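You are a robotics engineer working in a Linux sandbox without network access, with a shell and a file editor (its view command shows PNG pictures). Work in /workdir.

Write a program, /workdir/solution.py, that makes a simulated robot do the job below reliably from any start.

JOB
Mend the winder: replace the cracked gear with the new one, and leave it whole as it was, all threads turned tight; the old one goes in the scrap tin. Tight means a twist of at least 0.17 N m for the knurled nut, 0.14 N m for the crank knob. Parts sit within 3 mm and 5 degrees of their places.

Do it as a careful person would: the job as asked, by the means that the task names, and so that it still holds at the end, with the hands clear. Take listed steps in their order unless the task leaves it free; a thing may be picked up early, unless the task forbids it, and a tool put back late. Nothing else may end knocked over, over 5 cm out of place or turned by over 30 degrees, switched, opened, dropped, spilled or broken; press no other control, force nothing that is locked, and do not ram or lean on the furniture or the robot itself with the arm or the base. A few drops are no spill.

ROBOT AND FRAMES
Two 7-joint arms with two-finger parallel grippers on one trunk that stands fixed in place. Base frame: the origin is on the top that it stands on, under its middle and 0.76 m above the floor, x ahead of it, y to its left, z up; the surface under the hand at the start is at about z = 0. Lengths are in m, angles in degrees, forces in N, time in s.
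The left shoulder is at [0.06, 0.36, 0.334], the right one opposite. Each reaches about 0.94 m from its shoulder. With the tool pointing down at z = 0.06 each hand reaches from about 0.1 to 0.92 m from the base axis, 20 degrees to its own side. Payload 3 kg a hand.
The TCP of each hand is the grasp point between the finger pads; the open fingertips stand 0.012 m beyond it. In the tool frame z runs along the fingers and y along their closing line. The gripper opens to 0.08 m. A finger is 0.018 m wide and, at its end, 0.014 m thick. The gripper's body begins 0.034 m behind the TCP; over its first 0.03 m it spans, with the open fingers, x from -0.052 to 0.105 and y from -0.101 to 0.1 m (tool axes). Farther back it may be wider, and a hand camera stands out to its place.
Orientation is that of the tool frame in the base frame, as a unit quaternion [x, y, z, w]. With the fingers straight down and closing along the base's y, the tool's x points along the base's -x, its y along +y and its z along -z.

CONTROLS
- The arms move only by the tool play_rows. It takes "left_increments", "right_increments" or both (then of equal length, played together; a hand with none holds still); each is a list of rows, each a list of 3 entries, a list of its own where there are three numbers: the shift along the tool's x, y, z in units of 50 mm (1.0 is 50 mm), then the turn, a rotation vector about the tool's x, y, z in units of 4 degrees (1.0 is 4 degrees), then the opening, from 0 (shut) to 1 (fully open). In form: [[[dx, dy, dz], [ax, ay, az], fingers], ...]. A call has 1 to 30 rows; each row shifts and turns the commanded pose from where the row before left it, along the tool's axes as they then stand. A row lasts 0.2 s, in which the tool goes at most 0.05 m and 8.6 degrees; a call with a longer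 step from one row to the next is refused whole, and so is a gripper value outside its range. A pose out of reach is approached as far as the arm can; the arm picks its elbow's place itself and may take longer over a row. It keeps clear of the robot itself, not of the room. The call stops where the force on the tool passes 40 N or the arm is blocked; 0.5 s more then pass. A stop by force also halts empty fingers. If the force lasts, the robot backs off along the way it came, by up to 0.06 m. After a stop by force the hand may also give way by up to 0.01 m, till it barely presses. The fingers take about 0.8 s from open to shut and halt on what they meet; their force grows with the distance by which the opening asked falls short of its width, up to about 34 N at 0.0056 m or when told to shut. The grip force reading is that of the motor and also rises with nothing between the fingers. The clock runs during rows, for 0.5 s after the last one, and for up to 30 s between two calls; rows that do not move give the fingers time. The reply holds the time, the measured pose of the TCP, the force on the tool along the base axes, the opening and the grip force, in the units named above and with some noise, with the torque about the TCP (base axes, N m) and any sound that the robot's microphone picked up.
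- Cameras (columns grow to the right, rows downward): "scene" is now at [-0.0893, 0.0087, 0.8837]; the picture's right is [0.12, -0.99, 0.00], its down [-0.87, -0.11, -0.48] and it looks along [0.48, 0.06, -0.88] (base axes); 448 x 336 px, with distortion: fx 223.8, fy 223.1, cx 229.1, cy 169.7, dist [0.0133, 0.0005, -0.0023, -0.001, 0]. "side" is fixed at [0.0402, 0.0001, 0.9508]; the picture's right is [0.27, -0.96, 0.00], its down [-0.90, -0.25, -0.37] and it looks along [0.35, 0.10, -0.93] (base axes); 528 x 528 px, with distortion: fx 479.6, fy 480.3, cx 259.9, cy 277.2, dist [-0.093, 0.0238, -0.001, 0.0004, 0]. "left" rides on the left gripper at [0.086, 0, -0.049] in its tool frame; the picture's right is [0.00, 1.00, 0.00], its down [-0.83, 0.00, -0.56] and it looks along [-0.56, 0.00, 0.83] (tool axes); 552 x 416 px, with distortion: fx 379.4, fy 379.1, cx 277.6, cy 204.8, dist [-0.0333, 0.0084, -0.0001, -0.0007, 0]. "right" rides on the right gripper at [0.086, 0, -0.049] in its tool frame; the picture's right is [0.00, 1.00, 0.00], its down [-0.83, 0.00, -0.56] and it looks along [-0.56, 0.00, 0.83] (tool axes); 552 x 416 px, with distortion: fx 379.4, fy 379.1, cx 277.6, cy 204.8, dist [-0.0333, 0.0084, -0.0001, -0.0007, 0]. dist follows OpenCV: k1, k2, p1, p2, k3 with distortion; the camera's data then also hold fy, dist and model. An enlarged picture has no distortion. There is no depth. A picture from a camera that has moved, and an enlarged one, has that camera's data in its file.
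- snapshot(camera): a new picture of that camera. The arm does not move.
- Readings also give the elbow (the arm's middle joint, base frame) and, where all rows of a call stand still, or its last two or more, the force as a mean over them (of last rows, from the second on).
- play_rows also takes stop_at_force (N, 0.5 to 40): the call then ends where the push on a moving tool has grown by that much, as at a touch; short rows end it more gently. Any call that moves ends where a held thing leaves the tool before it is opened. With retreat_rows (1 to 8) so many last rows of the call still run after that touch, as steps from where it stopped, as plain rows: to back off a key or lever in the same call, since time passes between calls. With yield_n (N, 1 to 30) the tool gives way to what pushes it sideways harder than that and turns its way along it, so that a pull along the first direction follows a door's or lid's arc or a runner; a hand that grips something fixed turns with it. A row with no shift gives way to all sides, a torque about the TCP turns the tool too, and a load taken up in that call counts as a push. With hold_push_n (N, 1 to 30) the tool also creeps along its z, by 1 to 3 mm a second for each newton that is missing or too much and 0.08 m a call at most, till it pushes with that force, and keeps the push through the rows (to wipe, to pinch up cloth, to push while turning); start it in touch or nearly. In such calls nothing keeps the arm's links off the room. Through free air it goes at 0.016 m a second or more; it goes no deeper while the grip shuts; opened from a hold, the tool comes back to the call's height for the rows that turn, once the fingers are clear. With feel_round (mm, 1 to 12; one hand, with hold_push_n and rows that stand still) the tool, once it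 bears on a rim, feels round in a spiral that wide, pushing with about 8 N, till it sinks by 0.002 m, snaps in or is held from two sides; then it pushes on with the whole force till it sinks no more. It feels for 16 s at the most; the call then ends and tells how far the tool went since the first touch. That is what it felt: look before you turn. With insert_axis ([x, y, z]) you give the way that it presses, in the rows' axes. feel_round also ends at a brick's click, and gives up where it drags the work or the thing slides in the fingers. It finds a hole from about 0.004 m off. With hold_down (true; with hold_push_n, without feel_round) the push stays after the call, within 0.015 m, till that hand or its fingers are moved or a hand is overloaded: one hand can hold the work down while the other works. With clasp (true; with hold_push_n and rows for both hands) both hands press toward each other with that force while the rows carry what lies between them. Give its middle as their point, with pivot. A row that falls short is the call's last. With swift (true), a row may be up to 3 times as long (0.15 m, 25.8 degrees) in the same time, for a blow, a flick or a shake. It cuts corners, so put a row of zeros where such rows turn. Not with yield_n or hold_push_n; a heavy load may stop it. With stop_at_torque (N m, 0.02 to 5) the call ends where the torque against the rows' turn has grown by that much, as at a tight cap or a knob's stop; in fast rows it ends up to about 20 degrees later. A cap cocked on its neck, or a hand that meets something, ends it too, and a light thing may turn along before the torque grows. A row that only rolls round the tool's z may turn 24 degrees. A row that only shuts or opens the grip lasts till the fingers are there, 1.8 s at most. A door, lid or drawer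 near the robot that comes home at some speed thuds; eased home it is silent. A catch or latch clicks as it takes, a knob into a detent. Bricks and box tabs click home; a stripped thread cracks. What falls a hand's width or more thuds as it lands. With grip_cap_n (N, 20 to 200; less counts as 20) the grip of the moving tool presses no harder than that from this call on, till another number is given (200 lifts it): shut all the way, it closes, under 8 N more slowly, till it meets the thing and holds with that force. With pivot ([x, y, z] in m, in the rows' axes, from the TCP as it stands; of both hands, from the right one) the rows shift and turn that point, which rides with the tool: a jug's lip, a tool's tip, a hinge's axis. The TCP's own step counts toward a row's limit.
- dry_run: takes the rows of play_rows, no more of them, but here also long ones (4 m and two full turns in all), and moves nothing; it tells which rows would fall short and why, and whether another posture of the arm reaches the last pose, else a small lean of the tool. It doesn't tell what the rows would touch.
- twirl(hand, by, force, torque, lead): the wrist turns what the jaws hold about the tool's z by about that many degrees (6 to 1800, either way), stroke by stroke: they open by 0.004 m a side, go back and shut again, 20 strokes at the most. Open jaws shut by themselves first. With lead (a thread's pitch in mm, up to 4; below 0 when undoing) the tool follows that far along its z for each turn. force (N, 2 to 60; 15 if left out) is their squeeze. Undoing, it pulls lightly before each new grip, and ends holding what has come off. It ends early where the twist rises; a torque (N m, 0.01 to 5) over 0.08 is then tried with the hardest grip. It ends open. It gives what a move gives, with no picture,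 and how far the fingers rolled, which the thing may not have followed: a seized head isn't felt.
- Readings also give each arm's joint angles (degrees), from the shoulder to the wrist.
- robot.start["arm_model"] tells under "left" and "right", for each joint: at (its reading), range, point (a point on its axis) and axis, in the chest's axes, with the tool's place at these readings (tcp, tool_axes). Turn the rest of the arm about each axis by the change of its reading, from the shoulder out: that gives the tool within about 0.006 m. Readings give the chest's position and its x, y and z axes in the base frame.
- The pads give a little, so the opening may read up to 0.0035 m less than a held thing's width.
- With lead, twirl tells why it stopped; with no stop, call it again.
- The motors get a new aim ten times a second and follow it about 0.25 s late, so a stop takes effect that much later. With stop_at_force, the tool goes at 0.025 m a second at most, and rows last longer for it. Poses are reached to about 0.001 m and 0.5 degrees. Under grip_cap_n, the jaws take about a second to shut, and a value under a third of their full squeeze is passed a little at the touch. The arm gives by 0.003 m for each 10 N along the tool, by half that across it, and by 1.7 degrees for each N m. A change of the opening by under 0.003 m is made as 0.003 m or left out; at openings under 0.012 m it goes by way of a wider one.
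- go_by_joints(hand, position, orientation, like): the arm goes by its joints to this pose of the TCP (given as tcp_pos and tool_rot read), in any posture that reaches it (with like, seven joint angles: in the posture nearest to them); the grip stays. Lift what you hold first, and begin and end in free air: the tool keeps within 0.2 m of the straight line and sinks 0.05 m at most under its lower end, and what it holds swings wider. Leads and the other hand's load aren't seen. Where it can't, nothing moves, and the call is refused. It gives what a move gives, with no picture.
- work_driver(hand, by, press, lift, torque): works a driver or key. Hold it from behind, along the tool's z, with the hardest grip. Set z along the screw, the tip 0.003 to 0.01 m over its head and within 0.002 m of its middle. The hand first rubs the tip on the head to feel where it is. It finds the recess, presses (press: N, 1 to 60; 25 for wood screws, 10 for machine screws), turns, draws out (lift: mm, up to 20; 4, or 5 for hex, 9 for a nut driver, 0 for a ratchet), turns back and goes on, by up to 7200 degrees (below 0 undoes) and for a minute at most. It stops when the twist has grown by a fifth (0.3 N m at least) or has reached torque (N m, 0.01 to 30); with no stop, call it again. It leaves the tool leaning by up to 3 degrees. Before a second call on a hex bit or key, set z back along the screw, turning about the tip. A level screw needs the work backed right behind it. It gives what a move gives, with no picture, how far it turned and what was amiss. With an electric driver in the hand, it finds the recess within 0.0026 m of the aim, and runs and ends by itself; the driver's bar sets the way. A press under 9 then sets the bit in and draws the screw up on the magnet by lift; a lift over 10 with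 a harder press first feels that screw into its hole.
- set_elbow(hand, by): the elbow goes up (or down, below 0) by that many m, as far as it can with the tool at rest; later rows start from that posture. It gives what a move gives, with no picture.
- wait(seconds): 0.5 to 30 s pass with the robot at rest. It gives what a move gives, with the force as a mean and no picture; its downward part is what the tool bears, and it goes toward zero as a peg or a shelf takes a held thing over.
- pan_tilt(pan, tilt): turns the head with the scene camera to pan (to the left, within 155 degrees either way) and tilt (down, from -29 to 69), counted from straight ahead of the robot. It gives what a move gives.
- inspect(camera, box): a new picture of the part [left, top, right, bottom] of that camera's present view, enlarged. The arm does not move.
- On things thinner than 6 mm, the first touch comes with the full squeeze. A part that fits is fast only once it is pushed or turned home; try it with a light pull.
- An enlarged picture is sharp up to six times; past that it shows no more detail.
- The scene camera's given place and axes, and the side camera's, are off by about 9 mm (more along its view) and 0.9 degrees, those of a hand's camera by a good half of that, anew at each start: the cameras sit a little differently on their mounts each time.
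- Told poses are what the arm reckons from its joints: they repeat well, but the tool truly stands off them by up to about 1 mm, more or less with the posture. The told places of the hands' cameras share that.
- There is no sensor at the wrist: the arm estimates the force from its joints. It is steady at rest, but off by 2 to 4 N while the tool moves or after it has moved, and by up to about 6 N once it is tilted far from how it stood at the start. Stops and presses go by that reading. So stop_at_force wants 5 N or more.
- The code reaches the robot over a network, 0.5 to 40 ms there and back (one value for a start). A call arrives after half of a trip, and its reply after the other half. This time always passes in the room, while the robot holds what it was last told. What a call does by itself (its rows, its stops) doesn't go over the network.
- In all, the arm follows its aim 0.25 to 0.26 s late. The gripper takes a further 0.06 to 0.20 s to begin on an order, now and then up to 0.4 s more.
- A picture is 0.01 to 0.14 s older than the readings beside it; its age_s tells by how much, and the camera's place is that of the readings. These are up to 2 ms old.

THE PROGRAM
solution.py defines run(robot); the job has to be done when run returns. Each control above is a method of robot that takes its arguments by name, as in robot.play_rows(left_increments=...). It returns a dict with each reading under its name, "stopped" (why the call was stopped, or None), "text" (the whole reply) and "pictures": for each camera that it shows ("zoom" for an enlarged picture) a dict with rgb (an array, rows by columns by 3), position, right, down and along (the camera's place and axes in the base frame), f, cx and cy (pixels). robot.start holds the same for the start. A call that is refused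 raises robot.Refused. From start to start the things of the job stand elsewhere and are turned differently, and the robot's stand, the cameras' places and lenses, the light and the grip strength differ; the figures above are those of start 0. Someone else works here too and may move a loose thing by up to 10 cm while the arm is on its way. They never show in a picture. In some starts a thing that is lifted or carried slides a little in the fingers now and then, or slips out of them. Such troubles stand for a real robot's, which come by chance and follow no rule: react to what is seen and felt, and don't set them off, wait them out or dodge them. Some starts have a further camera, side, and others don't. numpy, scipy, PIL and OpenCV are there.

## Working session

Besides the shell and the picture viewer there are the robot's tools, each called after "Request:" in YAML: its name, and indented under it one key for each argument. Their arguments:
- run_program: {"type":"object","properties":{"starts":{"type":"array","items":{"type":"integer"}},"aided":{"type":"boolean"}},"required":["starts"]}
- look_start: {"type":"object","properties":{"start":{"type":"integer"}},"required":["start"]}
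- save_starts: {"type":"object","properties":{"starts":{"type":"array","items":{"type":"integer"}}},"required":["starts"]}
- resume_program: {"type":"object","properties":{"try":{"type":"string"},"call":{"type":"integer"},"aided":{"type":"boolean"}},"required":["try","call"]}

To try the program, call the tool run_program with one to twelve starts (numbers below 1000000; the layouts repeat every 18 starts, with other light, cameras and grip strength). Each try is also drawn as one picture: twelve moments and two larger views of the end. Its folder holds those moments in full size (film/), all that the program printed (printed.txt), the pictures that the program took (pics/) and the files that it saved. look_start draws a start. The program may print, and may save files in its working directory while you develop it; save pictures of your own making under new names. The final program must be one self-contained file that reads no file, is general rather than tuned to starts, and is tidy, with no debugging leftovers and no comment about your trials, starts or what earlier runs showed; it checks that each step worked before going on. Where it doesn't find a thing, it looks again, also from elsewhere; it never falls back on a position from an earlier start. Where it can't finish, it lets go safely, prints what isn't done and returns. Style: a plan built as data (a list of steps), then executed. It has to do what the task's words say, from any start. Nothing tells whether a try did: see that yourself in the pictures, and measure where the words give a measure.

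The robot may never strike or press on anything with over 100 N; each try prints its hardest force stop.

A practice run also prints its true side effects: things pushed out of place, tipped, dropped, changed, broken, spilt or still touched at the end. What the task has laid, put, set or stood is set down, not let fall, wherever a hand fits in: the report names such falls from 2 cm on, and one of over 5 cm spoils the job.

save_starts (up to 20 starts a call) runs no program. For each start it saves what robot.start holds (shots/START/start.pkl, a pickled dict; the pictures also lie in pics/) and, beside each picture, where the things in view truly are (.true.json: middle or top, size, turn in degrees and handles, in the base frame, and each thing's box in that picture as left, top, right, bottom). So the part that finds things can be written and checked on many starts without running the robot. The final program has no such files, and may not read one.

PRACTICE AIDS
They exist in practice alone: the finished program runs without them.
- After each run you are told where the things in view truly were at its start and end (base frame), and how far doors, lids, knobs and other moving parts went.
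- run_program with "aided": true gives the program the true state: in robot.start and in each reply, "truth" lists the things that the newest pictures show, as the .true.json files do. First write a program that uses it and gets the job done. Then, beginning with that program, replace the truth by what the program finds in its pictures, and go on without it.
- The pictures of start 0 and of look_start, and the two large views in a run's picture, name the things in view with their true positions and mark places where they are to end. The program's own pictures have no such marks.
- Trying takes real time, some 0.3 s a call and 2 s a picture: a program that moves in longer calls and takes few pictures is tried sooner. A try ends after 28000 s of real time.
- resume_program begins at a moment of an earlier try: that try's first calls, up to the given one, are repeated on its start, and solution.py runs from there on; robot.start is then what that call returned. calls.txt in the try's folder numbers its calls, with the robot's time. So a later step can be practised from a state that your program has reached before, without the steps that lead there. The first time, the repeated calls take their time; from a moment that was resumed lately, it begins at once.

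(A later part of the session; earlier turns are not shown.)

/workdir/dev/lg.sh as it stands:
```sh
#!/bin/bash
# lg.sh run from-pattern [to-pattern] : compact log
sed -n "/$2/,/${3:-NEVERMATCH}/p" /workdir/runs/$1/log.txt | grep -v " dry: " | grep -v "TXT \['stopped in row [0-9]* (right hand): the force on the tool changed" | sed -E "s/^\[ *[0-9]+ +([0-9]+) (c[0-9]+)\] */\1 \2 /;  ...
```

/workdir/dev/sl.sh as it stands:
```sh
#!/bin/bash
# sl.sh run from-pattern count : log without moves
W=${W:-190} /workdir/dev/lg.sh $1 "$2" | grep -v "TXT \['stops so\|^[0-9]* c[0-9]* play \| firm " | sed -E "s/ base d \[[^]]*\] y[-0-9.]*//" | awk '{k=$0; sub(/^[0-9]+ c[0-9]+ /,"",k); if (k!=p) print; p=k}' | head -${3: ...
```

Request:
run_program:
  starts: [100,101,102,103,104,105,106,107,108,109,110,111]

```text
start 100: the program ran to its end; ended at 916 s after 463 calls; force stops 0; side effects: none; picture: runs/032_start100/film.png
truly, at the start (base frame, m): large gear middle [0.355, 0.13, 0.047], turned -90.0 degrees; new gear middle [0.295, -0.07, 0.018], turned -90.0 degrees; bridge plate middle [0.355, 0.18, 0.051], turned -90.0 degrees; crank middle [0.355, 0.105, 0.081], turned -90.0 degrees; winding cone middle [0.355, 0.244, 0.105], turned -90.0 degrees; knurled nut middle [0.355, 0.312, 0.062], turned -90.0 degrees; knurled nut middle [0.355, 0.048, 0.062], turned -90.0 degrees; crank knob middle [0.355, 0.13, 0.08], turned -90.0 degrees; cracked gear middle [0.355, 0.201, 0.034], turned -90.0 degrees; scrap tin top [0.445, -0.095, 0.012], turned -90.0 degrees; water bottle middle [0.659, 0.555, 0.094], turned -78.0 degrees; crumpled tissue middle [0.618, 0.471, 0.008], its own corners [[0.61, 0.495, 0.0], [0.6, 0.459, 0.0], [0.625, 0.451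, 0.0], [0.641, 0.487, 0.0]], 56% lying open; scrap tin middle [0.445, -0.095, 0.019], turned -90.0 degrees; clip jaw middle [0.838, 0.113, 0.346], turned to 1.9 degrees (shut -18.0, open 28.0); winder leaflet middle [0.666, 0.127, 0.133], turned -90.0 degrees; winder base middle [0.355, 0.18, 0.068], turned -90.0 degrees
truly, at the end (base frame, m): large gear middle [0.355, 0.129, 0.047], turned -90.0 degrees; small gear middle [0.355, 0.243, 0.047], turned -90.0 degrees; new gear middle [0.356, 0.2, 0.034], turned -90.0 degrees; bridge plate middle [0.355, 0.179, 0.051], turned -90.0 degrees; crank middle [0.356, 0.105, 0.081], turned -88.0 degrees; winding cone middle [0.355, 0.243, 0.105], turned -90.0 degrees; knurled nut middle [0.355, 0.311, 0.062], turned -70.0 degrees; knurled nut middle [0.355, 0.047, 0.062], turned -106.0 degrees; crank knob middle [0.355, 0.129, 0.08], turned 139.0 degrees; cracked gear middle [0.446, -0.095, 0.022], turned -90.0 degrees; scrap tin top [0.445, -0.095, 0.012], turned -90.0 degrees; winder base middle [0.355, 0.179, 0.068], turned -90.0 degrees; work board middle [0.375, 0.18, 0.004], turned -90.0 degrees; scrap tin middle [0.445, -0.095, 0.019], turned -90.0 degrees; winder leaflet middle [0.666, 0.127, 0.133], turned -90.0 degrees; bottle cap middle [0.659, 0.555, 0.185], turned -78.0 degrees
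truly, parts that move: clip jaw turns from -18 (shut) to 28 (open) degrees: 1.9 at the start, 1.9 to 1.9 on the way, 1.9 at the end; adapter switch slides from 0 (shut) to 2 (open) mm: -0 at the start, -0 to -0 on the way, -0 at the end
the left nut holds a twist of 0.39 N m
the right nut holds a twist of 0.38 N m
the knob holds a twist of 0.23 N m
the winder is mended

start 101: the program ran to its end; ended at 910 s after 464 calls; force stops 0; side effects: none; picture: runs/032_start101/film.png
truly, at the start (base frame, m): large gear middle [0.305, 0.08, 0.047], turned -90.0 degrees; new gear middle [0.245, -0.12, 0.018], turned -90.0 degrees; bridge plate middle [0.305, 0.13, 0.051], turned -90.0 degrees; crank middle [0.305, 0.055, 0.081], turned -90.0 degrees; winding cone middle [0.305, 0.194, 0.105], turned -90.0 degrees; knurled nut middle [0.305, 0.262, 0.062], turned -90.0 degrees; knurled nut middle [0.305, -0.002, 0.062], turned -90.0 degrees; crank knob middle [0.305, 0.08, 0.08], turned -90.0 degrees; cracked gear middle [0.305, 0.151, 0.034], turned -90.0 degrees; scrap tin top [0.395, -0.145, 0.012], turned -90.0 degrees; adapter cord middle [0.779, -0.221, 0.23]; bottle cap middle [0.609, 0.505, 0.185], turned -78.0 degrees; wide cable plug middle [0.727, -0.208, 0.124], turned -90.0 degrees; adapter switch middle [0.771, -0.202, 0.16], slid to -0.0 (shut 0.0, open 0.002); phone charger middle [0.76, -0.204, 0.126], turned -90.0 degrees; string loop middle [0.798, -0.067, 0.439]
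truly, at the end (base frame, m): large gear middle [0.306, 0.08, 0.047], turned -90.0 degrees; small gear middle [0.306, 0.194, 0.047], turned -90.0 degrees; new gear middle [0.306, 0.151, 0.034], turned -90.0 degrees; bridge plate middle [0.306, 0.129, 0.051], turned -90.0 degrees; crank middle [0.307, 0.056, 0.081], turned -88.0 degrees; winding cone middle [0.306, 0.194, 0.105], turned -90.0 degrees; knurled nut middle [0.306, 0.261, 0.062], turned -86.0 degrees; knurled nut middle [0.307, -0.003, 0.062], turned -106.0 degrees; crank knob middle [0.306, 0.079, 0.08], turned -86.0 degrees; cracked gear middle [0.397, -0.146, 0.022], turned -90.0 degrees; scrap tin top [0.396, -0.145, 0.012], turned -90.0 degrees; winder base middle [0.306, 0.129, 0.068], turned -90.0 degrees; work board middle [0.326, 0.13, 0.004], turned -90.0 degrees; scrap tin middle [0.396, -0.145, 0.019], turned -90.0 degrees; bottle cap middle [0.609, 0.505, 0.185], turned -78.0 degrees; winder leaflet middle [0.615, 0.095, 0.133], turned -91.0 degrees
truly, parts that move: adapter switch slides from 0 (shut) to 2 (open) mm: -0 at the start, -0 to -0 on the way, -0 at the end; clip jaw turns from -18 (shut) to 28 (open) degrees: 1.9 at the start, 1.9 to 1.9 on the way, 1.9 at the end
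the left nut holds a twist of 0.30 N m
the right nut holds a twist of 0.39 N m
the knob holds a twist of 0.21 N m
the winder is mended

start 102: the program ran to its end; ended at 1028 s after 514 calls; force stops 0; side effects: none; picture: runs/032_start102/film.png
truly, at the start (base frame, m): large gear middle [0.355, 0.03, 0.047], turned -90.0 degrees; new gear middle [0.295, -0.17, 0.018], turned -90.0 degrees; bridge plate middle [0.355, 0.08, 0.051], turned -90.0 degrees; crank middle [0.355, 0.005, 0.081], turned -90.0 degrees; winding cone middle [0.355, 0.144, 0.105], turned -90.0 degrees; knurled nut middle [0.355, 0.212, 0.062], turned -90.0 degrees; knurled nut middle [0.355, -0.052, 0.062], turned -90.0 degrees; crank knob middle [0.355, 0.03, 0.08], turned -90.0 degrees; cracked gear middle [0.355, 0.101, 0.034], turned -90.0 degrees; scrap tin top [0.445, -0.195, 0.012], turned -90.0 degrees; bottle cap middle [0.659, 0.455, 0.185], turned -78.0 degrees; water bottle middle [0.659, 0.455, 0.094], turned -78.0 degrees; crumpled tissue middle [0.618, 0.371, 0.008], its own corners [[0.61, 0.395, 0.0], [0.6, 0.359, 0.0], [0.625, 0.351, 0.0], [0.641, 0.387, 0.0]], 56% lying open; butterfly ornament middle [0.845, 0.303, 0.295], turned -90.0 degrees; aerial cable end middle [0.831, 0.117, 0.363]; scrap tin middle [0.445, -0.195, 0.019], turned -90.0 degrees
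truly, at the end (base frame, m): large gear middle [0.354, 0.03, 0.047], turned -87.0 degrees; small gear middle [0.353, 0.144, 0.047], turned -79.0 degrees; new gear middle [0.354, 0.101, 0.034], turned -93.0 degrees; bridge plate middle [0.354, 0.08, 0.051], turned -90.0 degrees; crank middle [0.354, 0.006, 0.081], turned -90.0 degrees; winding cone middle [0.353, 0.144, 0.105], turned -78.0 degrees; knurled nut middle [0.353, 0.212, 0.062], turned -72.0 degrees; knurled nut middle [0.354, -0.052, 0.062], turned 126.0 degrees; crank knob middle [0.353, 0.03, 0.08], turned 151.0 degrees; cracked gear middle [0.446, -0.194, 0.022], turned -90.0 degrees; scrap tin top [0.445, -0.195, 0.012], turned -90.0 degrees; winder base middle [0.353, 0.08, 0.068], turned -90.0 degrees; work board middle [0.375, 0.08, 0.004], turned -90.0 degrees; scrap tin middle [0.445, -0.195, 0.019], turned -90.0 degrees; winder leaflet middle [0.652, 0.028, 0.133], turned -89.0 degrees; bottle cap middle [0.659, 0.455, 0.185], turned -78.0 degrees
the left nut holds a twist of 0.29 N m
the right nut holds a twist of 0.28 N m
the knob holds a twist of 0.22 N m
put on cone: the cone is not to be seen where it should be
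the winder is mended

start 103: the program ran to its end; ended at 2172 s after 997 calls; force stops 0; side effects: none; picture: runs/032_start103/film.png
truly, at the start (base frame, m): large gear middle [0.355, 0.03, 0.047], turned -90.0 degrees; new gear middle [0.295, -0.17, 0.018], turned -90.0 degrees; bridge plate middle [0.355, 0.08, 0.051], turned -90.0 degrees; crank middle [0.355, 0.005, 0.081], turned -90.0 degrees; winding cone middle [0.355, 0.144, 0.105], turned -90.0 degrees; knurled nut middle [0.355, 0.212, 0.062], turned -90.0 degrees; knurled nut middle [0.355, -0.052, 0.062], turned -90.0 degrees; crank knob middle [0.355, 0.03, 0.08], turned -90.0 degrees; cracked gear middle [0.355, 0.101, 0.034], turned -90.0 degrees; scrap tin top [0.445, -0.195, 0.012], turned -90.0 degrees; adapter plug middle [0.827, -0.275, 0.279], turned -90.0 degrees; adapter cord middle [0.829, -0.271, 0.23]; bottle cap middle [0.659, 0.455, 0.185], turned -78.0 degrees; string loop middle [0.848, -0.117, 0.439]; aerial cable end middle [0.831, 0.117, 0.363]; winder leaflet middle [0.657, 0.056, 0.133], turned -90.0 degrees
truly, at the end (base frame, m): large gear middle [0.354, 0.032, 0.047], turned -89.0 degrees; small gear middle [0.353, 0.146, 0.047], turned -88.0 degrees; new gear middle [0.353, 0.103, 0.034], turned -93.0 degrees; bridge plate middle [0.353, 0.082, 0.051], turned -89.0 degrees; crank middle [0.469, -0.044, 0.032], turned 10.0 degrees; winding cone middle [0.485, 0.195, 0.056], turned -70.0 degrees; knurled nut middle [0.351, 0.215, 0.062], turned -16.0 degrees; knurled nut middle [0.463, -0.091, 0.014], turned -102.0 degrees; crank knob middle [0.501, -0.092, 0.018], turned -101.0 degrees; cracked gear middle [0.446, -0.194, 0.022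], turned -90.0 degrees; scrap tin top [0.445, -0.194, 0.012], turned -90.0 degrees; winder base middle [0.353, 0.082, 0.068], turned -89.0 degrees; work board middle [0.375, 0.081, 0.004], turned -90.0 degrees; winder leaflet middle [0.657, 0.056, 0.133], turned -90.0 degrees; crumpled tissue middle [0.618, 0.371, 0.008], its own corners [[0.61, 0.395, 0.0], [0.6, 0.359, 0.0], [0.625, 0.351, 0.0], [0.641, 0.387, 0.0]], 56% lying open; water bottle middle [0.659, 0.455, 0.094], turned -78.0 degrees
truly, parts that move: adapter switch slides from 0 (shut) to 2 (open) mm: -0 at the start, -0 to -0 on the way, -0 at the end
take off left nut: stopped in row 15 (right hand): the held thing left the tool; the commanded pose is now the measured one
screw home left nut: the left nut does not come tight
screw home left nut: the left nut does not come tight
screw home left nut: the left nut does not come tight
screw home left nut: the left nut does not come tight
screw home left nut: the left nut does not come tight
screw home left nut: the left nut does not come tight
screw home left nut: the left nut does not come tight
screw home left nut: the left nut does not come tight
screw home left nut: the left nut does not come tight
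screw home left nut: the left nut does not come tight
not done: screw home left nut, put on right nut, screw home right nut, put on crank, put on knob, screw home knob, put on cone, turn back crank, withdraw

start 104: the program ran to its end; ended at 962 s after 516 calls; force stops 0; side effects: none; picture: runs/032_start104/film.png
truly, at the start (base frame, m): large gear middle [0.355, 0.03, 0.047], turned -90.0 degrees; new gear middle [0.217, -0.156, 0.018], turned 2.0 degrees; bridge plate middle [0.355, 0.08, 0.051], turned -90.0 degrees; crank middle [0.355, 0.005, 0.081], turned -90.0 degrees; winding cone middle [0.355, 0.144, 0.105], turned -90.0 degrees; knurled nut middle [0.355, 0.212, 0.062], turned -90.0 degrees; knurled nut middle [0.355, -0.052, 0.062], turned -90.0 degrees; crank knob middle [0.355, 0.03, 0.08], turned -90.0 degrees; cracked gear middle [0.355, 0.101, 0.034], turned -90.0 degrees; scrap tin top [0.445, -0.195, 0.012], turned -90.0 degrees; bottle cap middle [0.659, 0.455, 0.185], turned -78.0 degrees; wide cable plug middle [0.777, -0.258, 0.124], turned -90.0 degrees; aerial cable end middle [0.831, 0.117, 0.363]; adapter switch middle [0.821, -0.252, 0.16], slid to -0.0 (shut 0.0, open 0.002); insulated flask middle [0.628, -0.403, 0.061], turned -98.0 degrees; phone charger middle [0.81, -0.254, 0.126], turned -90.0 degrees
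truly, at the end (base frame, m): large gear middle [0.354, 0.03, 0.047], turned -89.0 degrees; small gear middle [0.354, 0.144, 0.047], turned -90.0 degrees; new gear middle [0.354, 0.101, 0.034], turned 13.0 degrees; bridge plate middle [0.354, 0.08, 0.051], turned -90.0 degrees; crank middle [0.355, 0.006, 0.081], turned -88.0 degrees; winding cone middle [0.354, 0.145, 0.105], turned -90.0 degrees; knurled nut middle [0.354, 0.212, 0.062], turned -79.0 degrees; knurled nut middle [0.354, -0.052, 0.062], turned 131.0 degrees; crank knob middle [0.354, 0.03, 0.08], turned 142.0 degrees; cracked gear middle [0.446, -0.194, 0.022], turned -90.0 degrees; scrap tin top [0.445, -0.195, 0.012], turned -90.0 degrees; winder base middle [0.354, 0.08, 0.068], turned -90.0 degrees; work board middle [0.375, 0.08, 0.004], turned -90.0 degrees; scrap tin middle [0.445, -0.195, 0.019], turned -90.0 degrees; winder leaflet middle [0.655, 0.048, 0.133], turned -90.0 degrees; bottle cap middle [0.659, 0.455, 0.185], turned -78.0 degrees
truly, parts that move: adapter switch slides from 0 (shut) to 2 (open) mm: -0 at the start, -0 to -0 on the way, -0 at the end
the left nut holds a twist of 0.40 N m
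the right nut holds a twist of 0.31 N m
the knob holds a twist of 0.23 N m
the winder is mended

start 105: the program ran to its end; ended at 914 s after 462 calls; force stops 0; side effects: none; picture: runs/032_start105/film.png
truly, at the start (base frame, m): large gear middle [0.355, 0.03, 0.047], turned -90.0 degrees; new gear middle [0.295, -0.17, 0.018], turned -90.0 degrees; bridge plate middle [0.355, 0.08, 0.051], turned -90.0 degrees; crank middle [0.355, 0.005, 0.081], turned -90.0 degrees; winding cone middle [0.355, 0.144, 0.105], turned -90.0 degrees; knurled nut middle [0.355, 0.212, 0.062], turned -90.0 degrees; knurled nut middle [0.355, -0.052, 0.062], turned -90.0 degrees; crank knob middle [0.355, 0.03, 0.08], turned -90.0 degrees; cracked gear middle [0.355, 0.101, 0.034], turned -90.0 degrees; scrap tin top [0.445, -0.195, 0.012], turned -90.0 degrees; adapter plug middle [0.827, -0.275, 0.279], turned -90.0 degrees; string loop middle [0.848, -0.117, 0.439]; adapter cord middle [0.829, -0.271, 0.23]; adapter switch middle [0.821, -0.252, 0.16], slid to -0.0 (shut 0.0, open 0.002); wide cable plug middle [0.777, -0.258, 0.124], turned -90.0 degrees; clip jaw middle [0.838, 0.013, 0.346], turned to 1.9 degrees (shut -18.0, open 28.0)
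truly, at the end (base frame, m): large gear middle [0.356, 0.03, 0.047], turned -89.0 degrees; small gear middle [0.356, 0.144, 0.047], turned -90.0 degrees; new gear middle [0.356, 0.101, 0.034], turned -90.0 degrees; bridge plate middle [0.356, 0.079, 0.051], turned -90.0 degrees; crank middle [0.357, 0.005, 0.081], turned -88.0 degrees; winding cone middle [0.356, 0.144, 0.105], turned -90.0 degrees; knurled nut middle [0.356, 0.212, 0.062], turned -71.0 degrees; knurled nut middle [0.356, -0.052, 0.062], turned -90.0 degrees; crank knob middle [0.356, 0.03, 0.08], turned -93.0 degrees; cracked gear middle [0.446, -0.196, 0.022], turned -100.0 degrees; scrap tin top [0.446, -0.195, 0.012], turned -90.0 degrees; winder base middle [0.356, 0.08, 0.068], turned -90.0 degrees; work board middle [0.376, 0.08, 0.004], turned -90.0 degrees; scrap tin middle [0.446, -0.195, 0.019], turned -90.0 degrees; winder leaflet middle [0.652, -0.014, 0.133], turned -90.0 degrees; bottle cap middle [0.659, 0.455, 0.185], turned -78.0 degrees
truly, parts that move: adapter switch slides from 0 (shut) to 2 (open) mm: -0 at the start, -0 to -0 on the way, -0 at the end; clip jaw turns from -18 (shut) to 28 (open) degrees: 1.9 at the start, 1.9 to 1.9 on the way, 1.9 at the end
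the left nut holds a twist of 0.28 N m
the right nut holds a twist of 0.28 N m
the knob holds a twist of 0.37 N m
the winder is mended

start 106: the program ran to its end; ended at 917 s after 466 calls; force stops 0; side effects: none; picture: runs/032_start106/film.png
truly, at the start (base frame, m): large gear middle [0.355, 0.13, 0.047], turned -90.0 degrees; new gear middle [0.295, -0.07, 0.018], turned -90.0 degrees; bridge plate middle [0.355, 0.18, 0.051], turned -90.0 degrees; crank middle [0.355, 0.105, 0.081], turned -90.0 degrees; winding cone middle [0.355, 0.244, 0.105], turned -90.0 degrees; knurled nut middle [0.355, 0.312, 0.062], turned -90.0 degrees; knurled nut middle [0.355, 0.048, 0.062], turned -90.0 degrees; crank knob middle [0.355, 0.13, 0.08], turned -90.0 degrees; cracked gear middle [0.355, 0.201, 0.034], turned -90.0 degrees; scrap tin top [0.445, -0.095, 0.012], turned -90.0 degrees; string loop middle [0.848, -0.017, 0.439]; clip jaw middle [0.838, 0.113, 0.346], turned to 1.9 degrees (shut -18.0, open 28.0); adapter cord middle [0.829, -0.171, 0.23]; water bottle middle [0.659, 0.555, 0.094], turned -78.0 degrees; wide cable plug middle [0.777, -0.158, 0.124], turned -90.0 degrees; crumpled tissue middle [0.618, 0.471, 0.008], its own corners [[0.61, 0.495, 0.0], [0.6, 0.459, 0.0], [0.625, 0.451, 0.0], [0.641, 0.487, 0.0]], 56% lying open
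truly, at the end (base frame, m): large gear middle [0.354, 0.13, 0.047], turned -90.0 degrees; small gear middle [0.355, 0.244, 0.047], turned -90.0 degrees; new gear middle [0.355, 0.201, 0.034], turned -90.0 degrees; bridge plate middle [0.355, 0.18, 0.051], turned -90.0 degrees; crank middle [0.355, 0.106, 0.081], turned -88.0 degrees; winding cone middle [0.355, 0.245, 0.105], turned -90.0 degrees; knurled nut middle [0.354, 0.312, 0.062], turned -86.0 degrees; knurled nut middle [0.355, 0.048, 0.062], turned 124.0 degrees; crank knob middle [0.355, 0.13, 0.08], turned -88.0 degrees; cracked gear middle [0.446, -0.095, 0.022], turned -90.0 degrees; scrap tin top [0.445, -0.095, 0.012], turned -90.0 degrees; winder base middle [0.355, 0.18, 0.068], turned -90.0 degrees; work board middle [0.375, 0.18, 0.004], turned -90.0 degrees; scrap tin middle [0.445, -0.095, 0.019], turned -90.0 degrees; winder leaflet middle [0.657, 0.16, 0.133], turned -91.0 degrees; bottle cap middle [0.659, 0.555, 0.185], turned -78.0 degrees
truly, parts that move: clip jaw turns from -18 (shut) to 28 (open) degrees: 1.9 at the start, 1.9 to 1.9 on the way, 1.9 at the end; adapter switch slides from 0 (shut) to 2 (open) mm: -0 at the start, -0 to -0 on the way, -0 at the end
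the left nut holds a twist of 0.34 N m
the right nut holds a twist of 0.29 N m
the knob holds a twist of 0.44 N m
the winder is mended

start 107: the program ran to its end; ended at 975 s after 487 calls; force stops 0; side effects: none; picture: runs/032_start107/film.png
truly, at the start (base frame, m): large gear middle [0.355, -0.02, 0.047], turned -90.0 degrees; new gear middle [0.295, -0.22, 0.018], turned -90.0 degrees; bridge plate middle [0.355, 0.03, 0.051], turned -90.0 degrees; crank middle [0.355, -0.045, 0.081], turned -90.0 degrees; winding cone middle [0.355, 0.094, 0.105], turned -90.0 degrees; knurled nut middle [0.355, 0.162, 0.062], turned -90.0 degrees; knurled nut middle [0.355, -0.102, 0.062], turned -90.0 degrees; crank knob middle [0.355, -0.02, 0.08], turned -90.0 degrees; cracked gear middle [0.355, 0.051, 0.034], turned -90.0 degrees; scrap tin top [0.445, -0.245, 0.012], turned -90.0 degrees; adapter cord middle [0.829, -0.321, 0.23]; wide cable plug middle [0.777, -0.308, 0.124], turned -90.0 degrees; adapter switch middle [0.821, -0.302, 0.16], slid to -0.0 (shut 0.0, open 0.002); phone charger middle [0.81, -0.304, 0.126], turned -90.0 degrees; insulated flask middle [0.628, -0.453, 0.061], turned -98.0 degrees; aerial cable end middle [0.831, 0.067, 0.363]
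truly, at the end (base frame, m): large gear middle [0.354, -0.021, 0.047], turned -88.0 degrees; small gear middle [0.354, 0.093, 0.047], turned -90.0 degrees; new gear middle [0.354, 0.05, 0.034], turned -90.0 degrees; bridge plate middle [0.354, 0.029, 0.051], turned -89.0 degrees; crank middle [0.356, -0.045, 0.081], turned -88.0 degrees; winding cone middle [0.354, 0.093, 0.105], turned -90.0 degrees; knurled nut middle [0.354, 0.161, 0.062], turned -79.0 degrees; knurled nut middle [0.355, -0.103, 0.062], turned 122.0 degrees; crank knob middle [0.355, -0.021, 0.08], turned 147.0 degrees; cracked gear middle [0.446, -0.245, 0.022], turned -90.0 degrees; scrap tin top [0.445, -0.245, 0.012], turned -90.0 degrees; winder base middle [0.354, 0.029, 0.068], turned -90.0 degrees; work board middle [0.375, 0.03, 0.004], turned -90.0 degrees; scrap tin middle [0.445, -0.245, 0.019], turned -90.0 degrees; sewing thread middle [0.201, -0.159, 0.002]; winder leaflet middle [0.663, -0.014, 0.133], turned -90.0 degrees
truly, parts that move: adapter switch slides from 0 (shut) to 2 (open) mm: -0 at the start, -0 to -0 on the way, -0 at the end
the left nut holds a twist of 0.28 N m
the right nut holds a twist of 0.30 N m
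the knob holds a twist of 0.33 N m
the winder is mended

start 108: the program ran to its end; ended at 1065 s after 541 calls; force stops 0; side effects: none; picture: runs/032_start108/film.png
truly, at the start (base frame, m): large gear middle [0.355, 0.13, 0.047], turned -90.0 degrees; new gear middle [0.295, -0.07, 0.018], turned -90.0 degrees; bridge plate middle [0.355, 0.18, 0.051], turned -90.0 degrees; crank middle [0.355, 0.105, 0.081], turned -90.0 degrees; winding cone middle [0.355, 0.244, 0.105], turned -90.0 degrees; knurled nut middle [0.355, 0.312, 0.062], turned -90.0 degrees; knurled nut middle [0.355, 0.048, 0.062], turned -90.0 degrees; crank knob middle [0.355, 0.13, 0.08], turned -90.0 degrees; cracked gear middle [0.355, 0.201, 0.034], turned -90.0 degrees; scrap tin top [0.445, -0.095, 0.012], turned -90.0 degrees; adapter plug middle [0.827, -0.175, 0.279], turned -90.0 degrees; adapter cord middle [0.829, -0.171, 0.23]; wide cable plug middle [0.777, -0.158, 0.124], turned -90.0 degrees; adapter switch middle [0.821, -0.152, 0.16], slid to -0.0 (shut 0.0, open 0.002); winder leaflet middle [0.659, 0.078, 0.133], turned -90.0 degrees; phone charger middle [0.81, -0.154, 0.126], turned -90.0 degrees
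truly, at the end (base frame, m): large gear middle [0.354, 0.13, 0.047], turned -90.0 degrees; small gear middle [0.354, 0.245, 0.047], turned -95.0 degrees; new gear middle [0.354, 0.201, 0.034], turned -90.0 degrees; bridge plate middle [0.354, 0.18, 0.051], turned -90.0 degrees; crank middle [0.355, 0.106, 0.081], turned -88.0 degrees; winding cone middle [0.354, 0.244, 0.105], turned -95.0 degrees; knurled nut middle [0.354, 0.312, 0.062], turned -47.0 degrees; knurled nut middle [0.355, 0.048, 0.062], turned 128.0 degrees; crank knob middle [0.355, 0.13, 0.08], turned 148.0 degrees; cracked gear middle [0.446, -0.094, 0.022], turned -90.0 degrees; scrap tin top [0.445, -0.095, 0.012], turned -90.0 degrees; winder base middle [0.355, 0.18, 0.068], turned -90.0 degrees; work board middle [0.375, 0.18, 0.004], turned -90.0 degrees; scrap tin middle [0.445, -0.095, 0.019], turned -90.0 degrees; winder leaflet middle [0.659, 0.078, 0.133], turned -90.0 degrees; bottle cap middle [0.659, 0.555, 0.185], turned -78.0 degrees
truly, parts that move: adapter switch slides from 0 (shut) to 2 (open) mm: -0 at the start, -0 to -0 on the way, -0 at the end
put on left nut: stopped in row 9 (right hand): the held thing left the tool; the commanded pose is now the measured one
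the left nut holds a twist of 0.38 N m
the right nut holds a twist of 0.30 N m
the knob holds a twist of 0.28 N m
the winder is mended

start 109: the program ran to its end; ended at 1090 s after 538 calls; force stops 0; side effects: none; picture: runs/032_start109/film.png
truly, at the start (base frame, m): large gear middle [0.305, 0.13, 0.047], turned -90.0 degrees; new gear middle [0.245, -0.07, 0.018], turned -90.0 degrees; bridge plate middle [0.305, 0.18, 0.051], turned -90.0 degrees; crank middle [0.305, 0.105, 0.081], turned -90.0 degrees; winding cone middle [0.305, 0.244, 0.105], turned -90.0 degrees; knurled nut middle [0.305, 0.312, 0.062], turned -90.0 degrees; knurled nut middle [0.305, 0.048, 0.062], turned -90.0 degrees; crank knob middle [0.305, 0.13, 0.08], turned -90.0 degrees; cracked gear middle [0.305, 0.201, 0.034], turned -90.0 degrees; scrap tin top [0.395, -0.095, 0.012], turned -90.0 degrees; adapter plug middle [0.777, -0.175, 0.279], turned -90.0 degrees; bottle cap middle [0.609, 0.555, 0.185], turned -78.0 degrees; string loop middle [0.798, -0.017, 0.439]; adapter cord middle [0.779, -0.171, 0.23]; clip jaw middle [0.788, 0.113, 0.346], turned to 1.9 degrees (shut -18.0, open 28.0); steel clip middle [0.796, 0.123, 0.338], turned -92.0 degrees
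truly, at the end (base frame, m): large gear middle [0.306, 0.131, 0.047], turned -90.0 degrees; small gear middle [0.306, 0.245, 0.047], turned -90.0 degrees; new gear middle [0.306, 0.202, 0.034], turned -90.0 degrees; bridge plate middle [0.306, 0.181, 0.051], turned -90.0 degrees; crank middle [0.307, 0.107, 0.081], turned -88.0 degrees; winding cone middle [0.306, 0.245, 0.105], turned -90.0 degrees; knurled nut middle [0.306, 0.313, 0.062], turned -85.0 degrees; knurled nut middle [0.306, 0.049, 0.062], turned 140.0 degrees; crank knob middle [0.306, 0.131, 0.08], turned -83.0 degrees; cracked gear middle [0.395, -0.095, 0.022], turned -89.0 degrees; scrap tin top [0.395, -0.095, 0.012], turned -90.0 degrees; winder base middle [0.306, 0.181, 0.068], turned -90.0 degrees; work board middle [0.325, 0.18, 0.004], turned -90.0 degrees; scrap tin middle [0.395, -0.095, 0.019], turned -90.0 degrees; bottle cap middle [0.609, 0.555, 0.185], turned -78.0 degrees; winder leaflet middle [0.614, 0.162, 0.133], turned -90.0 degrees
truly, parts that move: clip jaw turns from -18 (shut) to 28 (open) degrees: 1.9 at the start, 1.9 to 1.9 on the way, 1.9 at the end
put on new gear: the fingers did not shut on the new gear
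put on new gear: the new gear is not to be seen where it should be
the left nut holds a twist of 0.38 N m
the right nut holds a twist of 0.24 N m
the knob holds a twist of 0.46 N m
the winder is mended

start 110: the program ran to its end; ended at 943 s after 472 calls; force stops 0; side effects: none; picture: runs/032_start110/film.png
truly, at the start (base frame, m): large gear middle [0.355, 0.08, 0.047], turned -90.0 degrees; new gear middle [0.295, -0.12, 0.018], turned -90.0 degrees; bridge plate middle [0.355, 0.13, 0.051], turned -90.0 degrees; crank middle [0.355, 0.055, 0.081], turned -90.0 degrees; winding cone middle [0.355, 0.194, 0.105], turned -90.0 degrees; knurled nut middle [0.355, 0.262, 0.062], turned -90.0 degrees; knurled nut middle [0.355, -0.002, 0.062], turned -90.0 degrees; crank knob middle [0.355, 0.08, 0.08], turned -90.0 degrees; cracked gear middle [0.355, 0.151, 0.034], turned -90.0 degrees; scrap tin top [0.445, -0.145, 0.012], turned -90.0 degrees; adapter plug middle [0.827, -0.225, 0.279], turned -90.0 degrees; adapter cord middle [0.829, -0.221, 0.23]; clip jaw middle [0.838, 0.063, 0.346], turned to 1.9 degrees (shut -18.0, open 28.0); adapter switch middle [0.821, -0.202, 0.16], slid to -0.0 (shut 0.0, open 0.002); wide cable plug middle [0.777, -0.208, 0.124], turned -90.0 degrees; aerial cable end middle [0.831, 0.167, 0.363]
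truly, at the end (base frame, m): large gear middle [0.354, 0.08, 0.047], turned -89.0 degrees; small gear middle [0.354, 0.193, 0.047], turned -90.0 degrees; new gear middle [0.354, 0.15, 0.034], turned -91.0 degrees; bridge plate middle [0.354, 0.13, 0.051], turned -90.0 degrees; crank middle [0.355, 0.055, 0.081], turned -88.0 degrees; winding cone middle [0.354, 0.194, 0.105], turned -90.0 degrees; knurled nut middle [0.355, 0.261, 0.062], turned -76.0 degrees; knurled nut middle [0.354, -0.003, 0.062], turned 126.0 degrees; crank knob middle [0.354, 0.079, 0.08], turned 139.0 degrees; cracked gear middle [0.445, -0.145, 0.022], turned -90.0 degrees; scrap tin top [0.445, -0.145, 0.012], turned -90.0 degrees; winder base middle [0.354, 0.129, 0.068], turned -90.0 degrees; work board middle [0.375, 0.13, 0.004], turned -90.0 degrees; scrap tin middle [0.445, -0.145, 0.019], turned -90.0 degrees; winder leaflet middle [0.653, 0.072, 0.133], turned -91.0 degrees; bottle cap middle [0.659, 0.505, 0.185], turned -78.0 degrees
truly, parts that move: clip jaw turns from -18 (shut) to 28 (open) degrees: 1.9 at the start, 1.9 to 1.9 on the way, 1.9 at the end; adapter switch slides from 0 (shut) to 2 (open) mm: -0 at the start, -0 to -0 on the way, -0 at the end
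the left nut holds a twist of 0.40 N m
the right nut holds a twist of 0.31 N m
the knob holds a twist of 0.25 N m
the winder is mended

start 111: the program ran to its end; ended at 990 s after 495 calls; force stops 0; side effects: none; picture: runs/032_start111/film.png
truly, at the start (base frame, m): large gear middle [0.355, 0.03, 0.047], turned -90.0 degrees; new gear middle [0.295, -0.17, 0.018], turned -90.0 degrees; bridge plate middle [0.355, 0.08, 0.051], turned -90.0 degrees; crank middle [0.355, 0.005, 0.081], turned -90.0 degrees; winding cone middle [0.355, 0.144, 0.105], turned -90.0 degrees; knurled nut middle [0.355, 0.212, 0.062], turned -90.0 degrees; knurled nut middle [0.355, -0.052, 0.062], turned -90.0 degrees; crank knob middle [0.355, 0.03, 0.08], turned -90.0 degrees; cracked gear middle [0.355, 0.101, 0.034], turned -90.0 degrees; scrap tin top [0.445, -0.195, 0.012], turned -90.0 degrees; adapter plug middle [0.827, -0.275, 0.279], turned -90.0 degrees; adapter cord middle [0.829, -0.271, 0.23]; string loop middle [0.848, -0.117, 0.439]; adapter switch middle [0.821, -0.252, 0.16], slid to -0.0 (shut 0.0, open 0.002); wide cable plug middle [0.777, -0.258, 0.124], turned -90.0 degrees; phone charger middle [0.81, -0.254, 0.126], turned -90.0 degrees
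truly, at the end (base frame, m): large gear middle [0.355, 0.03, 0.047], turned -90.0 degrees; small gear middle [0.355, 0.144, 0.047], turned -88.0 degrees; new gear middle [0.355, 0.101, 0.034], turned -90.0 degrees; bridge plate middle [0.356, 0.08, 0.051], turned -90.0 degrees; crank middle [0.356, 0.005, 0.081], turned -88.0 degrees; winding cone middle [0.355, 0.144, 0.105], turned -86.0 degrees; knurled nut middle [0.355, 0.211, 0.062], turned -73.0 degrees; knurled nut middle [0.355, -0.053, 0.062], turned 122.0 degrees; crank knob middle [0.355, 0.029, 0.08], turned 144.0 degrees; cracked gear middle [0.446, -0.195, 0.022], turned -90.0 degrees; scrap tin top [0.445, -0.195, 0.012], turned -90.0 degrees; winder base middle [0.355, 0.079, 0.068], turned -90.0 degrees; work board middle [0.375, 0.08, 0.004], turned -90.0 degrees; scrap tin middle [0.445, -0.195, 0.019], turned -90.0 degrees; winder leaflet middle [0.656, 0.056, 0.133], turned -89.0 degrees; bottle cap middle [0.659, 0.455, 0.185], turned -78.0 degrees
truly, parts that move: adapter switch slides from 0 (shut) to 2 (open) mm: -0 at the start, -0 to -0 on the way, -0 at the end
the left nut holds a twist of 0.31 N m
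the right nut holds a twist of 0.24 N m
the knob holds a twist of 0.23 N m
the winder is mended
```

```bash
cd /workdir; W=170 dev/sl.sh 032_start103 "STEP 9 " 14; echo ...; W=170 dev/lg.sh 032_start103 "STEP 14 " | head -60
```

```text
271 c137 === STEP 9 take off left nut
275 c140 030_left_nut OK sup [0.71, 1.0] [355.3 211.9 56.3] y-0.1 d [0.1 -0.2 -0.] y-0.0
352 c168 031_hand_left_nut sup 0.99 shift [-0.2 -0.38 -0.43] turn [0.19 -0.18 -0.02] 
359 c174 TXT ['heard: thud', 'stopped in row 15 (right hand): the held thing left the tool; the commanded pose is now the measured one']
359 c174 PRINT take off left nut: stopped in row 15 (right hand): the held thing left the tool; the commanded pose is now the measured one
373 c185 032_out2_left_nut OK [(0, 0.93), (125, 0.42), (32, 0.13)] [444.4 109.8 8.3] y-0.0 l0.3 mid [444.38 109.8 14.23] U
373 c186 ROUND left nut [444.4 109.8 16.5 209.9 0.] w24.8 left 0
383 c190 033_left_nut OK sup [0.92] [444.3 109.5 8.1] y-0.0 l0.2 d [-0.1 -0.2 -0.2] y0.0 l0.1
383 c191 ROUND left nut [444.3 109.6 16.3 209.9 0.] w24.8 left 0
388 c194 034_hand_left_nut sup 0.96 shift [0.19 -0.01 0.16] turn [-0.08 -0.14 -0.] 
399 c201 035_hand_left_nut sup 0.93 shift [-0.09 -0.04 -0.06] turn [-0.08 0.01 -0.] 
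413 c212 036_out2_left_nut OK [(0, 0.79), (0, 0.79), (88, 0.28)] [489.7 63.8 8.3] y-0.0 l0.5 mid [489.7 63.84 14.21] U
413 c213 === STEP 10 take off plate
427 c216 037_plate OK sup [0.56, 0.97] [354.9 79.8 46.4] y-0.1 d [0. -0. 0.1] y0.1
...
553 c296 === STEP 14 put on left nut
558 c299 play 13 at [354.7 212. 123.6 15. -12.] e [-0.1 0.2 -0.9 -0. 0.] F [1.7 -0.6 -0.4] Mz 0.07 op 0.0797 0.1 J [58. 6. 66.]
558 c300 058_left_stud OK sup [0.79, 1.0] [354.9 212.1 46.2] y0.0 d [0.1 0.3 -0.1] y0.0 base d [-0.8 0.2 -0.] y0.0
562 c303 play 16 at [490.2 63.4 76.9 -30. -12.3] e [0.5 -0.3 0.4 0. -0.3] F [0.9 1.3 1.2] Mz 0.12 op 0.0356 0.1 J [51. -5. 92.]
562 c304 059_left_nut OK sup [0.99] [489.8 63.9 8.3] y-0.0 d [0.2 0.1 0.] y0.0 base d [0. -0. 0.] y-0.0
566 c306 play 15 sf8 at [490. 63.7 16.4 -30. -12.3] e [0.1 -0.1 -0.1 0. -0.3] F [-0.9 0.4 0.8] Mz 0.23 op 0.0356 0.0 J [52. -6. 94.]
567 c307 play 1 cap200 at [490.1 63.7 16.3 -29.9 -12.1] e [0.2 -0.2 -0.2 0.1 -0.1] F [-1.8 0.6 0.9] Mz 0.28 op 0.0238 41.6 J [52. -6. 94.]
567 c308 060_hand_left_nut sup 0.98 shift [-0.16 0.27 0.04] turn [-0.3 0.03 -0.06] 
568 c309 play 3 sf15 at [490. 63.6 31.2 -29.9 -12.1] e [0.1 -0.3 0.7 0.1 -0.1] F [0.7 0.7 -2.6] Mz 0.03 op 0.0238 40.8 J [52. -6. 93.]
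576 c312 play 34 at [355.1 212.4 87.2 15. -12.] e [-0. 0.1 -0. -0.1 0.] F [-0.2 0.6 -0.8] Mz 0.13 op 0.0238 40.9 J [56. 8. 70.]
576 c313 061_hand_left_nut sup 0.99 shift [-0.01 0.03 0.02] turn [0.06 -0.02 0.01] 
576 c313 firm left nut
577 c316 play 4 sf8 at [355.2 212.2 79.3 15. -12.] e [0.1 -0.1 0.1 -0.1 0.] F [1. 1. 0.9] Mz 0.12 op 0.0238 40.9 J [56. 7. 70.]
578 c317 play 3 at [355.2 212.9 79.4 70.1 -12.] e [0.3 0.5 0.2 -0.1 0.] F [-0.3 0.5 -0.1] Mz 0.14 op 0.0238 40.7 J [36. 25. 13.]
581 c318 play 11 sf6 at [355.4 212. 64.3 70.2 -12.] e [0.5 -0.4 4.1 0. 0.] F [-0.4 0.7 2.5] Mz 0.18 op 0.0238 41.1 J [37. 24. 14.]
582 c319 play 5 at [355.1 212.3 64.2 -40. -12.1] e [-0.3 0.4 1.2 -0.1 -0.] F [-0.5 0.2 3.] Mz 0.11 op 0.0237 41.4 J [70. -5. 115.]
586 c320 play 9 at [355.2 211.6 122.8 15.1 -12.] e [-0.2 -0.4 -0.2 0.1 0.] F [-0.3 1.8 -0.1] Mz -0.13 op 0.0367 0.0 J [58. 6. 66.]
586 c321 062_left_nut OK sup [0.82, 1.0] [354.4 212.6 56.3] y0.0 d [0.6 0.4 0.] y-100.0 base d [-0.2 0. 0.] y0.0
586 c321 === STEP 15 screw home left nut
587 c323 play 3 at [353.9 212.8 124.5 15.1 -12.] e [-0.5 0.2 -0. 0.1 -0.] F [1.1 0.4 -0.2] Mz -0.13 op 0.0367 0.0 J [58. 6. 66.]
587 c324 063_left_nut OK sup [0.82, 0.99] [354.3 212.7 56.2] y0.0 d [-0.1 0.1 -0.1] y0.0 base d [-0.1 0.1 -0.] y0.0
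592 c325 play 16 sf8 at [354.1 213. 64.8 15.1 -12.] e [-0.2 0.3 0.3 0.1 -0.] F [-0.6 1. 0.7] Mz 0.01 op 0.0367 0.0 J [59. 4. 69.]
594 c328 play 7 cap35 at [354.5 213. 64.3 -36.1 -11.8] e [0.1 0.3 -0.1 -0.1 0.2] F [-1. 1. 0.1] Mz 0.01 op 0.0237 32.7 J [70. -5. 112.]
596 c329 play 4 at [354.5 213. 64.2 -36.1 -11.8] e [0.1 0.3 -0.2 -0.1 0.2] F [-1.1 1. 0.1] Mz 0.01 op 0.0336 0.0 J [70. -5. 112.]
596 c329 TWIST 0.00
599 c330 play 12 cap20 at [354.2 212.8 64.1 -39.9 -11.6] e [-0.2 0.1 -0.3 0.1 0.4] F [-0.2 1.7 -1.5] Mz 0.01 op 0.0333 0.1 J [71. -7. 114.]
602 c331 play 6 cap35 at [354.6 213.1 64.2 -28.7 -11.7] e [0.2 0.4 -0.2 0.3 0.3] F [-0.8 1.8 0.4] Mz -0.04 op 0.0237 32.4 J [70. -6. 105.]
603 c332 play 4 at [354.6 213.1 64.2 -28.7 -11.7] e [0.2 0.4 -0.2 0.3 0.3] F [-0.9 1.8 0.5] Mz -0.04 op 0.0336 0.1 J [70. -6. 105.]
603 c332 TWIST 0.00
607 c333 play 12 cap20 at [353.9 213. 64.4 -40. -11.7] e [-0.4 0.3 0. 0. 0.3] F [0.1 0.4 1.4] Mz 0.14 op 0.0337 0.0 J [73. -8. 113.]
609 c334 play 7 cap35 at [354.5 213. 64.8 -22.2 -11.7] e [0.2 0.3 0.4 -0.2 0.3] F [-0.8 0.2 -0.1] Mz 0.19 op 0.0237 32.2 J [70. -6. 98.]
610 c335 play 4 at [354.5 213. 64.7 -22.2 -11.7] e [0.2 0.3 0.3 -0.2 0.3] F [-0.6 0.2 -0.3] Mz 0.19 op 0.0337 0.1 J [70. -6. 98.]
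610 c335 TWIST 0.00
614 c336 play 11 cap20 at [353.8 213.5 64.4 -40.2 -11.7] e [-0.5 0.8 0. -0.2 0.3] F [-0.2 -0.3 -0.8] Mz -0.01 op 0.0339 0.1 J [74. -10. 112.]
616 c337 play 7 cap35 at [353.8 212.7 64.4 -14.9 -11.8] e [-0.6 0.1 0. 0.1 0.2] F [-1.2 3. -0.7] Mz 0.03 op 0.0237 32.4 J [70. -6. 92.]
618 c338 play 4 at [353.8 212.7 64.3 -14.9 -11.8] e [-0.6 0.1 -0.1 0.1 0.2] F [-1.1 2.9 -0.8] Mz 0.02 op 0.0336 0.1 J [70. -6. 92.]
618 c338 TWIST 0.01
621 c339 play 11 cap20 at [353.7 213.4 64. -40.3 -11.5] e [-0.7 0.7 -0.4 -0.3 0.5] F [0.7 -0.4 -0.7] Mz 0.15 op 0.0339 0.0 J [74. -10. 112.]
623 c340 play 7 cap35 at [354.6 212.9 64.3 -7.8 -11.9] e [0.3 0.2 -0.1 0.1 0.1] F [-0.9 0.2 0.6] Mz 0.06 op 0.0237 32.9 J [69. -5. 86.]
625 c341 play 4 at [354.6 212.9 64.3 -7.8 -11.9] e [0.3 0.2 -0.1 0.1 0.1] F [-0.9 0.4 0.7] Mz 0.07 op 0.0337 0.1 J [69. -5. 86.]
625 c341 TWIST -0.01
628 c342 play 11 cap20 at [353.9 212.6 64.3 -40.1 -11.6] e [-0.5 -0.1 -0.1 -0.1 0.4] F [0.9 1.6 0.4] Mz 0.06 op 0.034 0.0 J [75. -11. 111.]
630 c343 play 7 cap35 at [353.9 213. 64.2 -1. -11.8] e [-0.4 0.3 -0.2 -0. 0.2] F [-0.3 2.1 -0.2] Mz 0.0 op 0.0239 32.1 J [68. -5. 79.]
632 c344 play 4 at [353.9 213. 64.1 -1. -11.8] e [-0.4 0.3 -0.3 -0. 0.2] F [0. 2.2 -0.2] Mz 0.0 op 0.0339 0.1 J [68. -5. 79.]
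632 c344 TWIST 0.00
636 c345 play 11 cap20 at [354.2 212.8 63.9 -40. -11.7] e [-0.1 0.1 -0.5 0. 0.3] F [1. -0.1 -1.3] Mz 0.11 op 0.0335 0.0 J [74. -10. 112.]
638 c346 play 6 cap35 at [354.5 212.9 64.1 -33.9 -11.7] e [0.2 0.2 -0.3 0.1 0.3] F [-1.2 2.5 -0.2] Mz 0.01 op 0.0239 31.7 J [74. -9. 107.]
640 c347 play 4 at [354.4 212.9 64.1 -33.9 -11.7] e [0.1 0.2 -0.3 0.1 0.3] F [-1.1 2.5 -0.4] Mz 0.0 op 0.034 0.2 J [74. -9. 107.]
640 c347 TWIST 0.01
643 c348 play 12 cap20 at [354.1 213.1 63.8 -40. -11.6] e [-0.3 0.4 -0.6 0. 0.4] F [0.1 0.1 -1.4] Mz 0.03 op 0.0337 0.1 J [75. -11. 111.]
645 c349 play 6 cap35 at [354.4 212.8 63.9 -26.7 -11.7] e [0. 0.1 -0.5 0.2 0.3] F [0.5 1.8 -0.5] Mz 0.04 op 0.0241 32.0 J [74. -9. 100.]
647 c350 play 4 at [354.4 212.7 63.9 -27.2 -11.7] e [0. 0.1 -0.5 -0.2 0.3] F [0.1 0.1 0.1] Mz 0.11 op 0.0342 0.1 J [74. -9. 101.]
647 c350 TWIST -0.07
650 c351 play 12 cap20 at [353.9 212.8 64.1 -39.8 -11.7] e [-0.4 0.1 -0.3 0.1 0.3] F [-0.8 1.4 -0.1] Mz 0.0 op 0.0333 0.0 J [76. -12. 110.]
653 c352 play 7 cap200 at [354.3 212.8 63.9 -19.9 -11.6] e [-0. 0.2 -0.5 0.1 0.4] F [-1.5 1.3 -0.3] Mz 0.17 op 0.0239 41.4 J [73. -9. 94.]
654 c353 play 4 at [354.3 212.8 63.8 -19.9 -11.6] e [-0. 0.2 -0.6 0.1 0.4] F [-1.6 1.2 -0.4] Mz 0.18 op 0.0339 0.2 J [73. -9. 94.]
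654 c353 TWIST -0.01
658 c354 play 11 cap20 at [353.8 212.7 63.9 -39.9 -11.7] e [-0.5 0. -0.5 0.1 0.3] F [0.9 2.4 -1.1] Mz 0.09 op 0.0342 0.1 J [76. -12. 111.]
660 c355 play 7 cap200 at [354.5 212.7 64.6 -12.9 -11.9] e [0.2 -0. 0.1 0. 0.1] F [0.4 0.7 -0.7] Mz -0.03 op 0.0237 41.2 J [72. -8. 89.]
661 c356 play 4 at [354.5 212.7 64.5 -12.9 -11.9] e [0.2 -0. 0. 0. 0.1] F [0. 1.3 -0.9] Mz -0.03 op 0.0337 0.1 J [72. -8. 89.]
```

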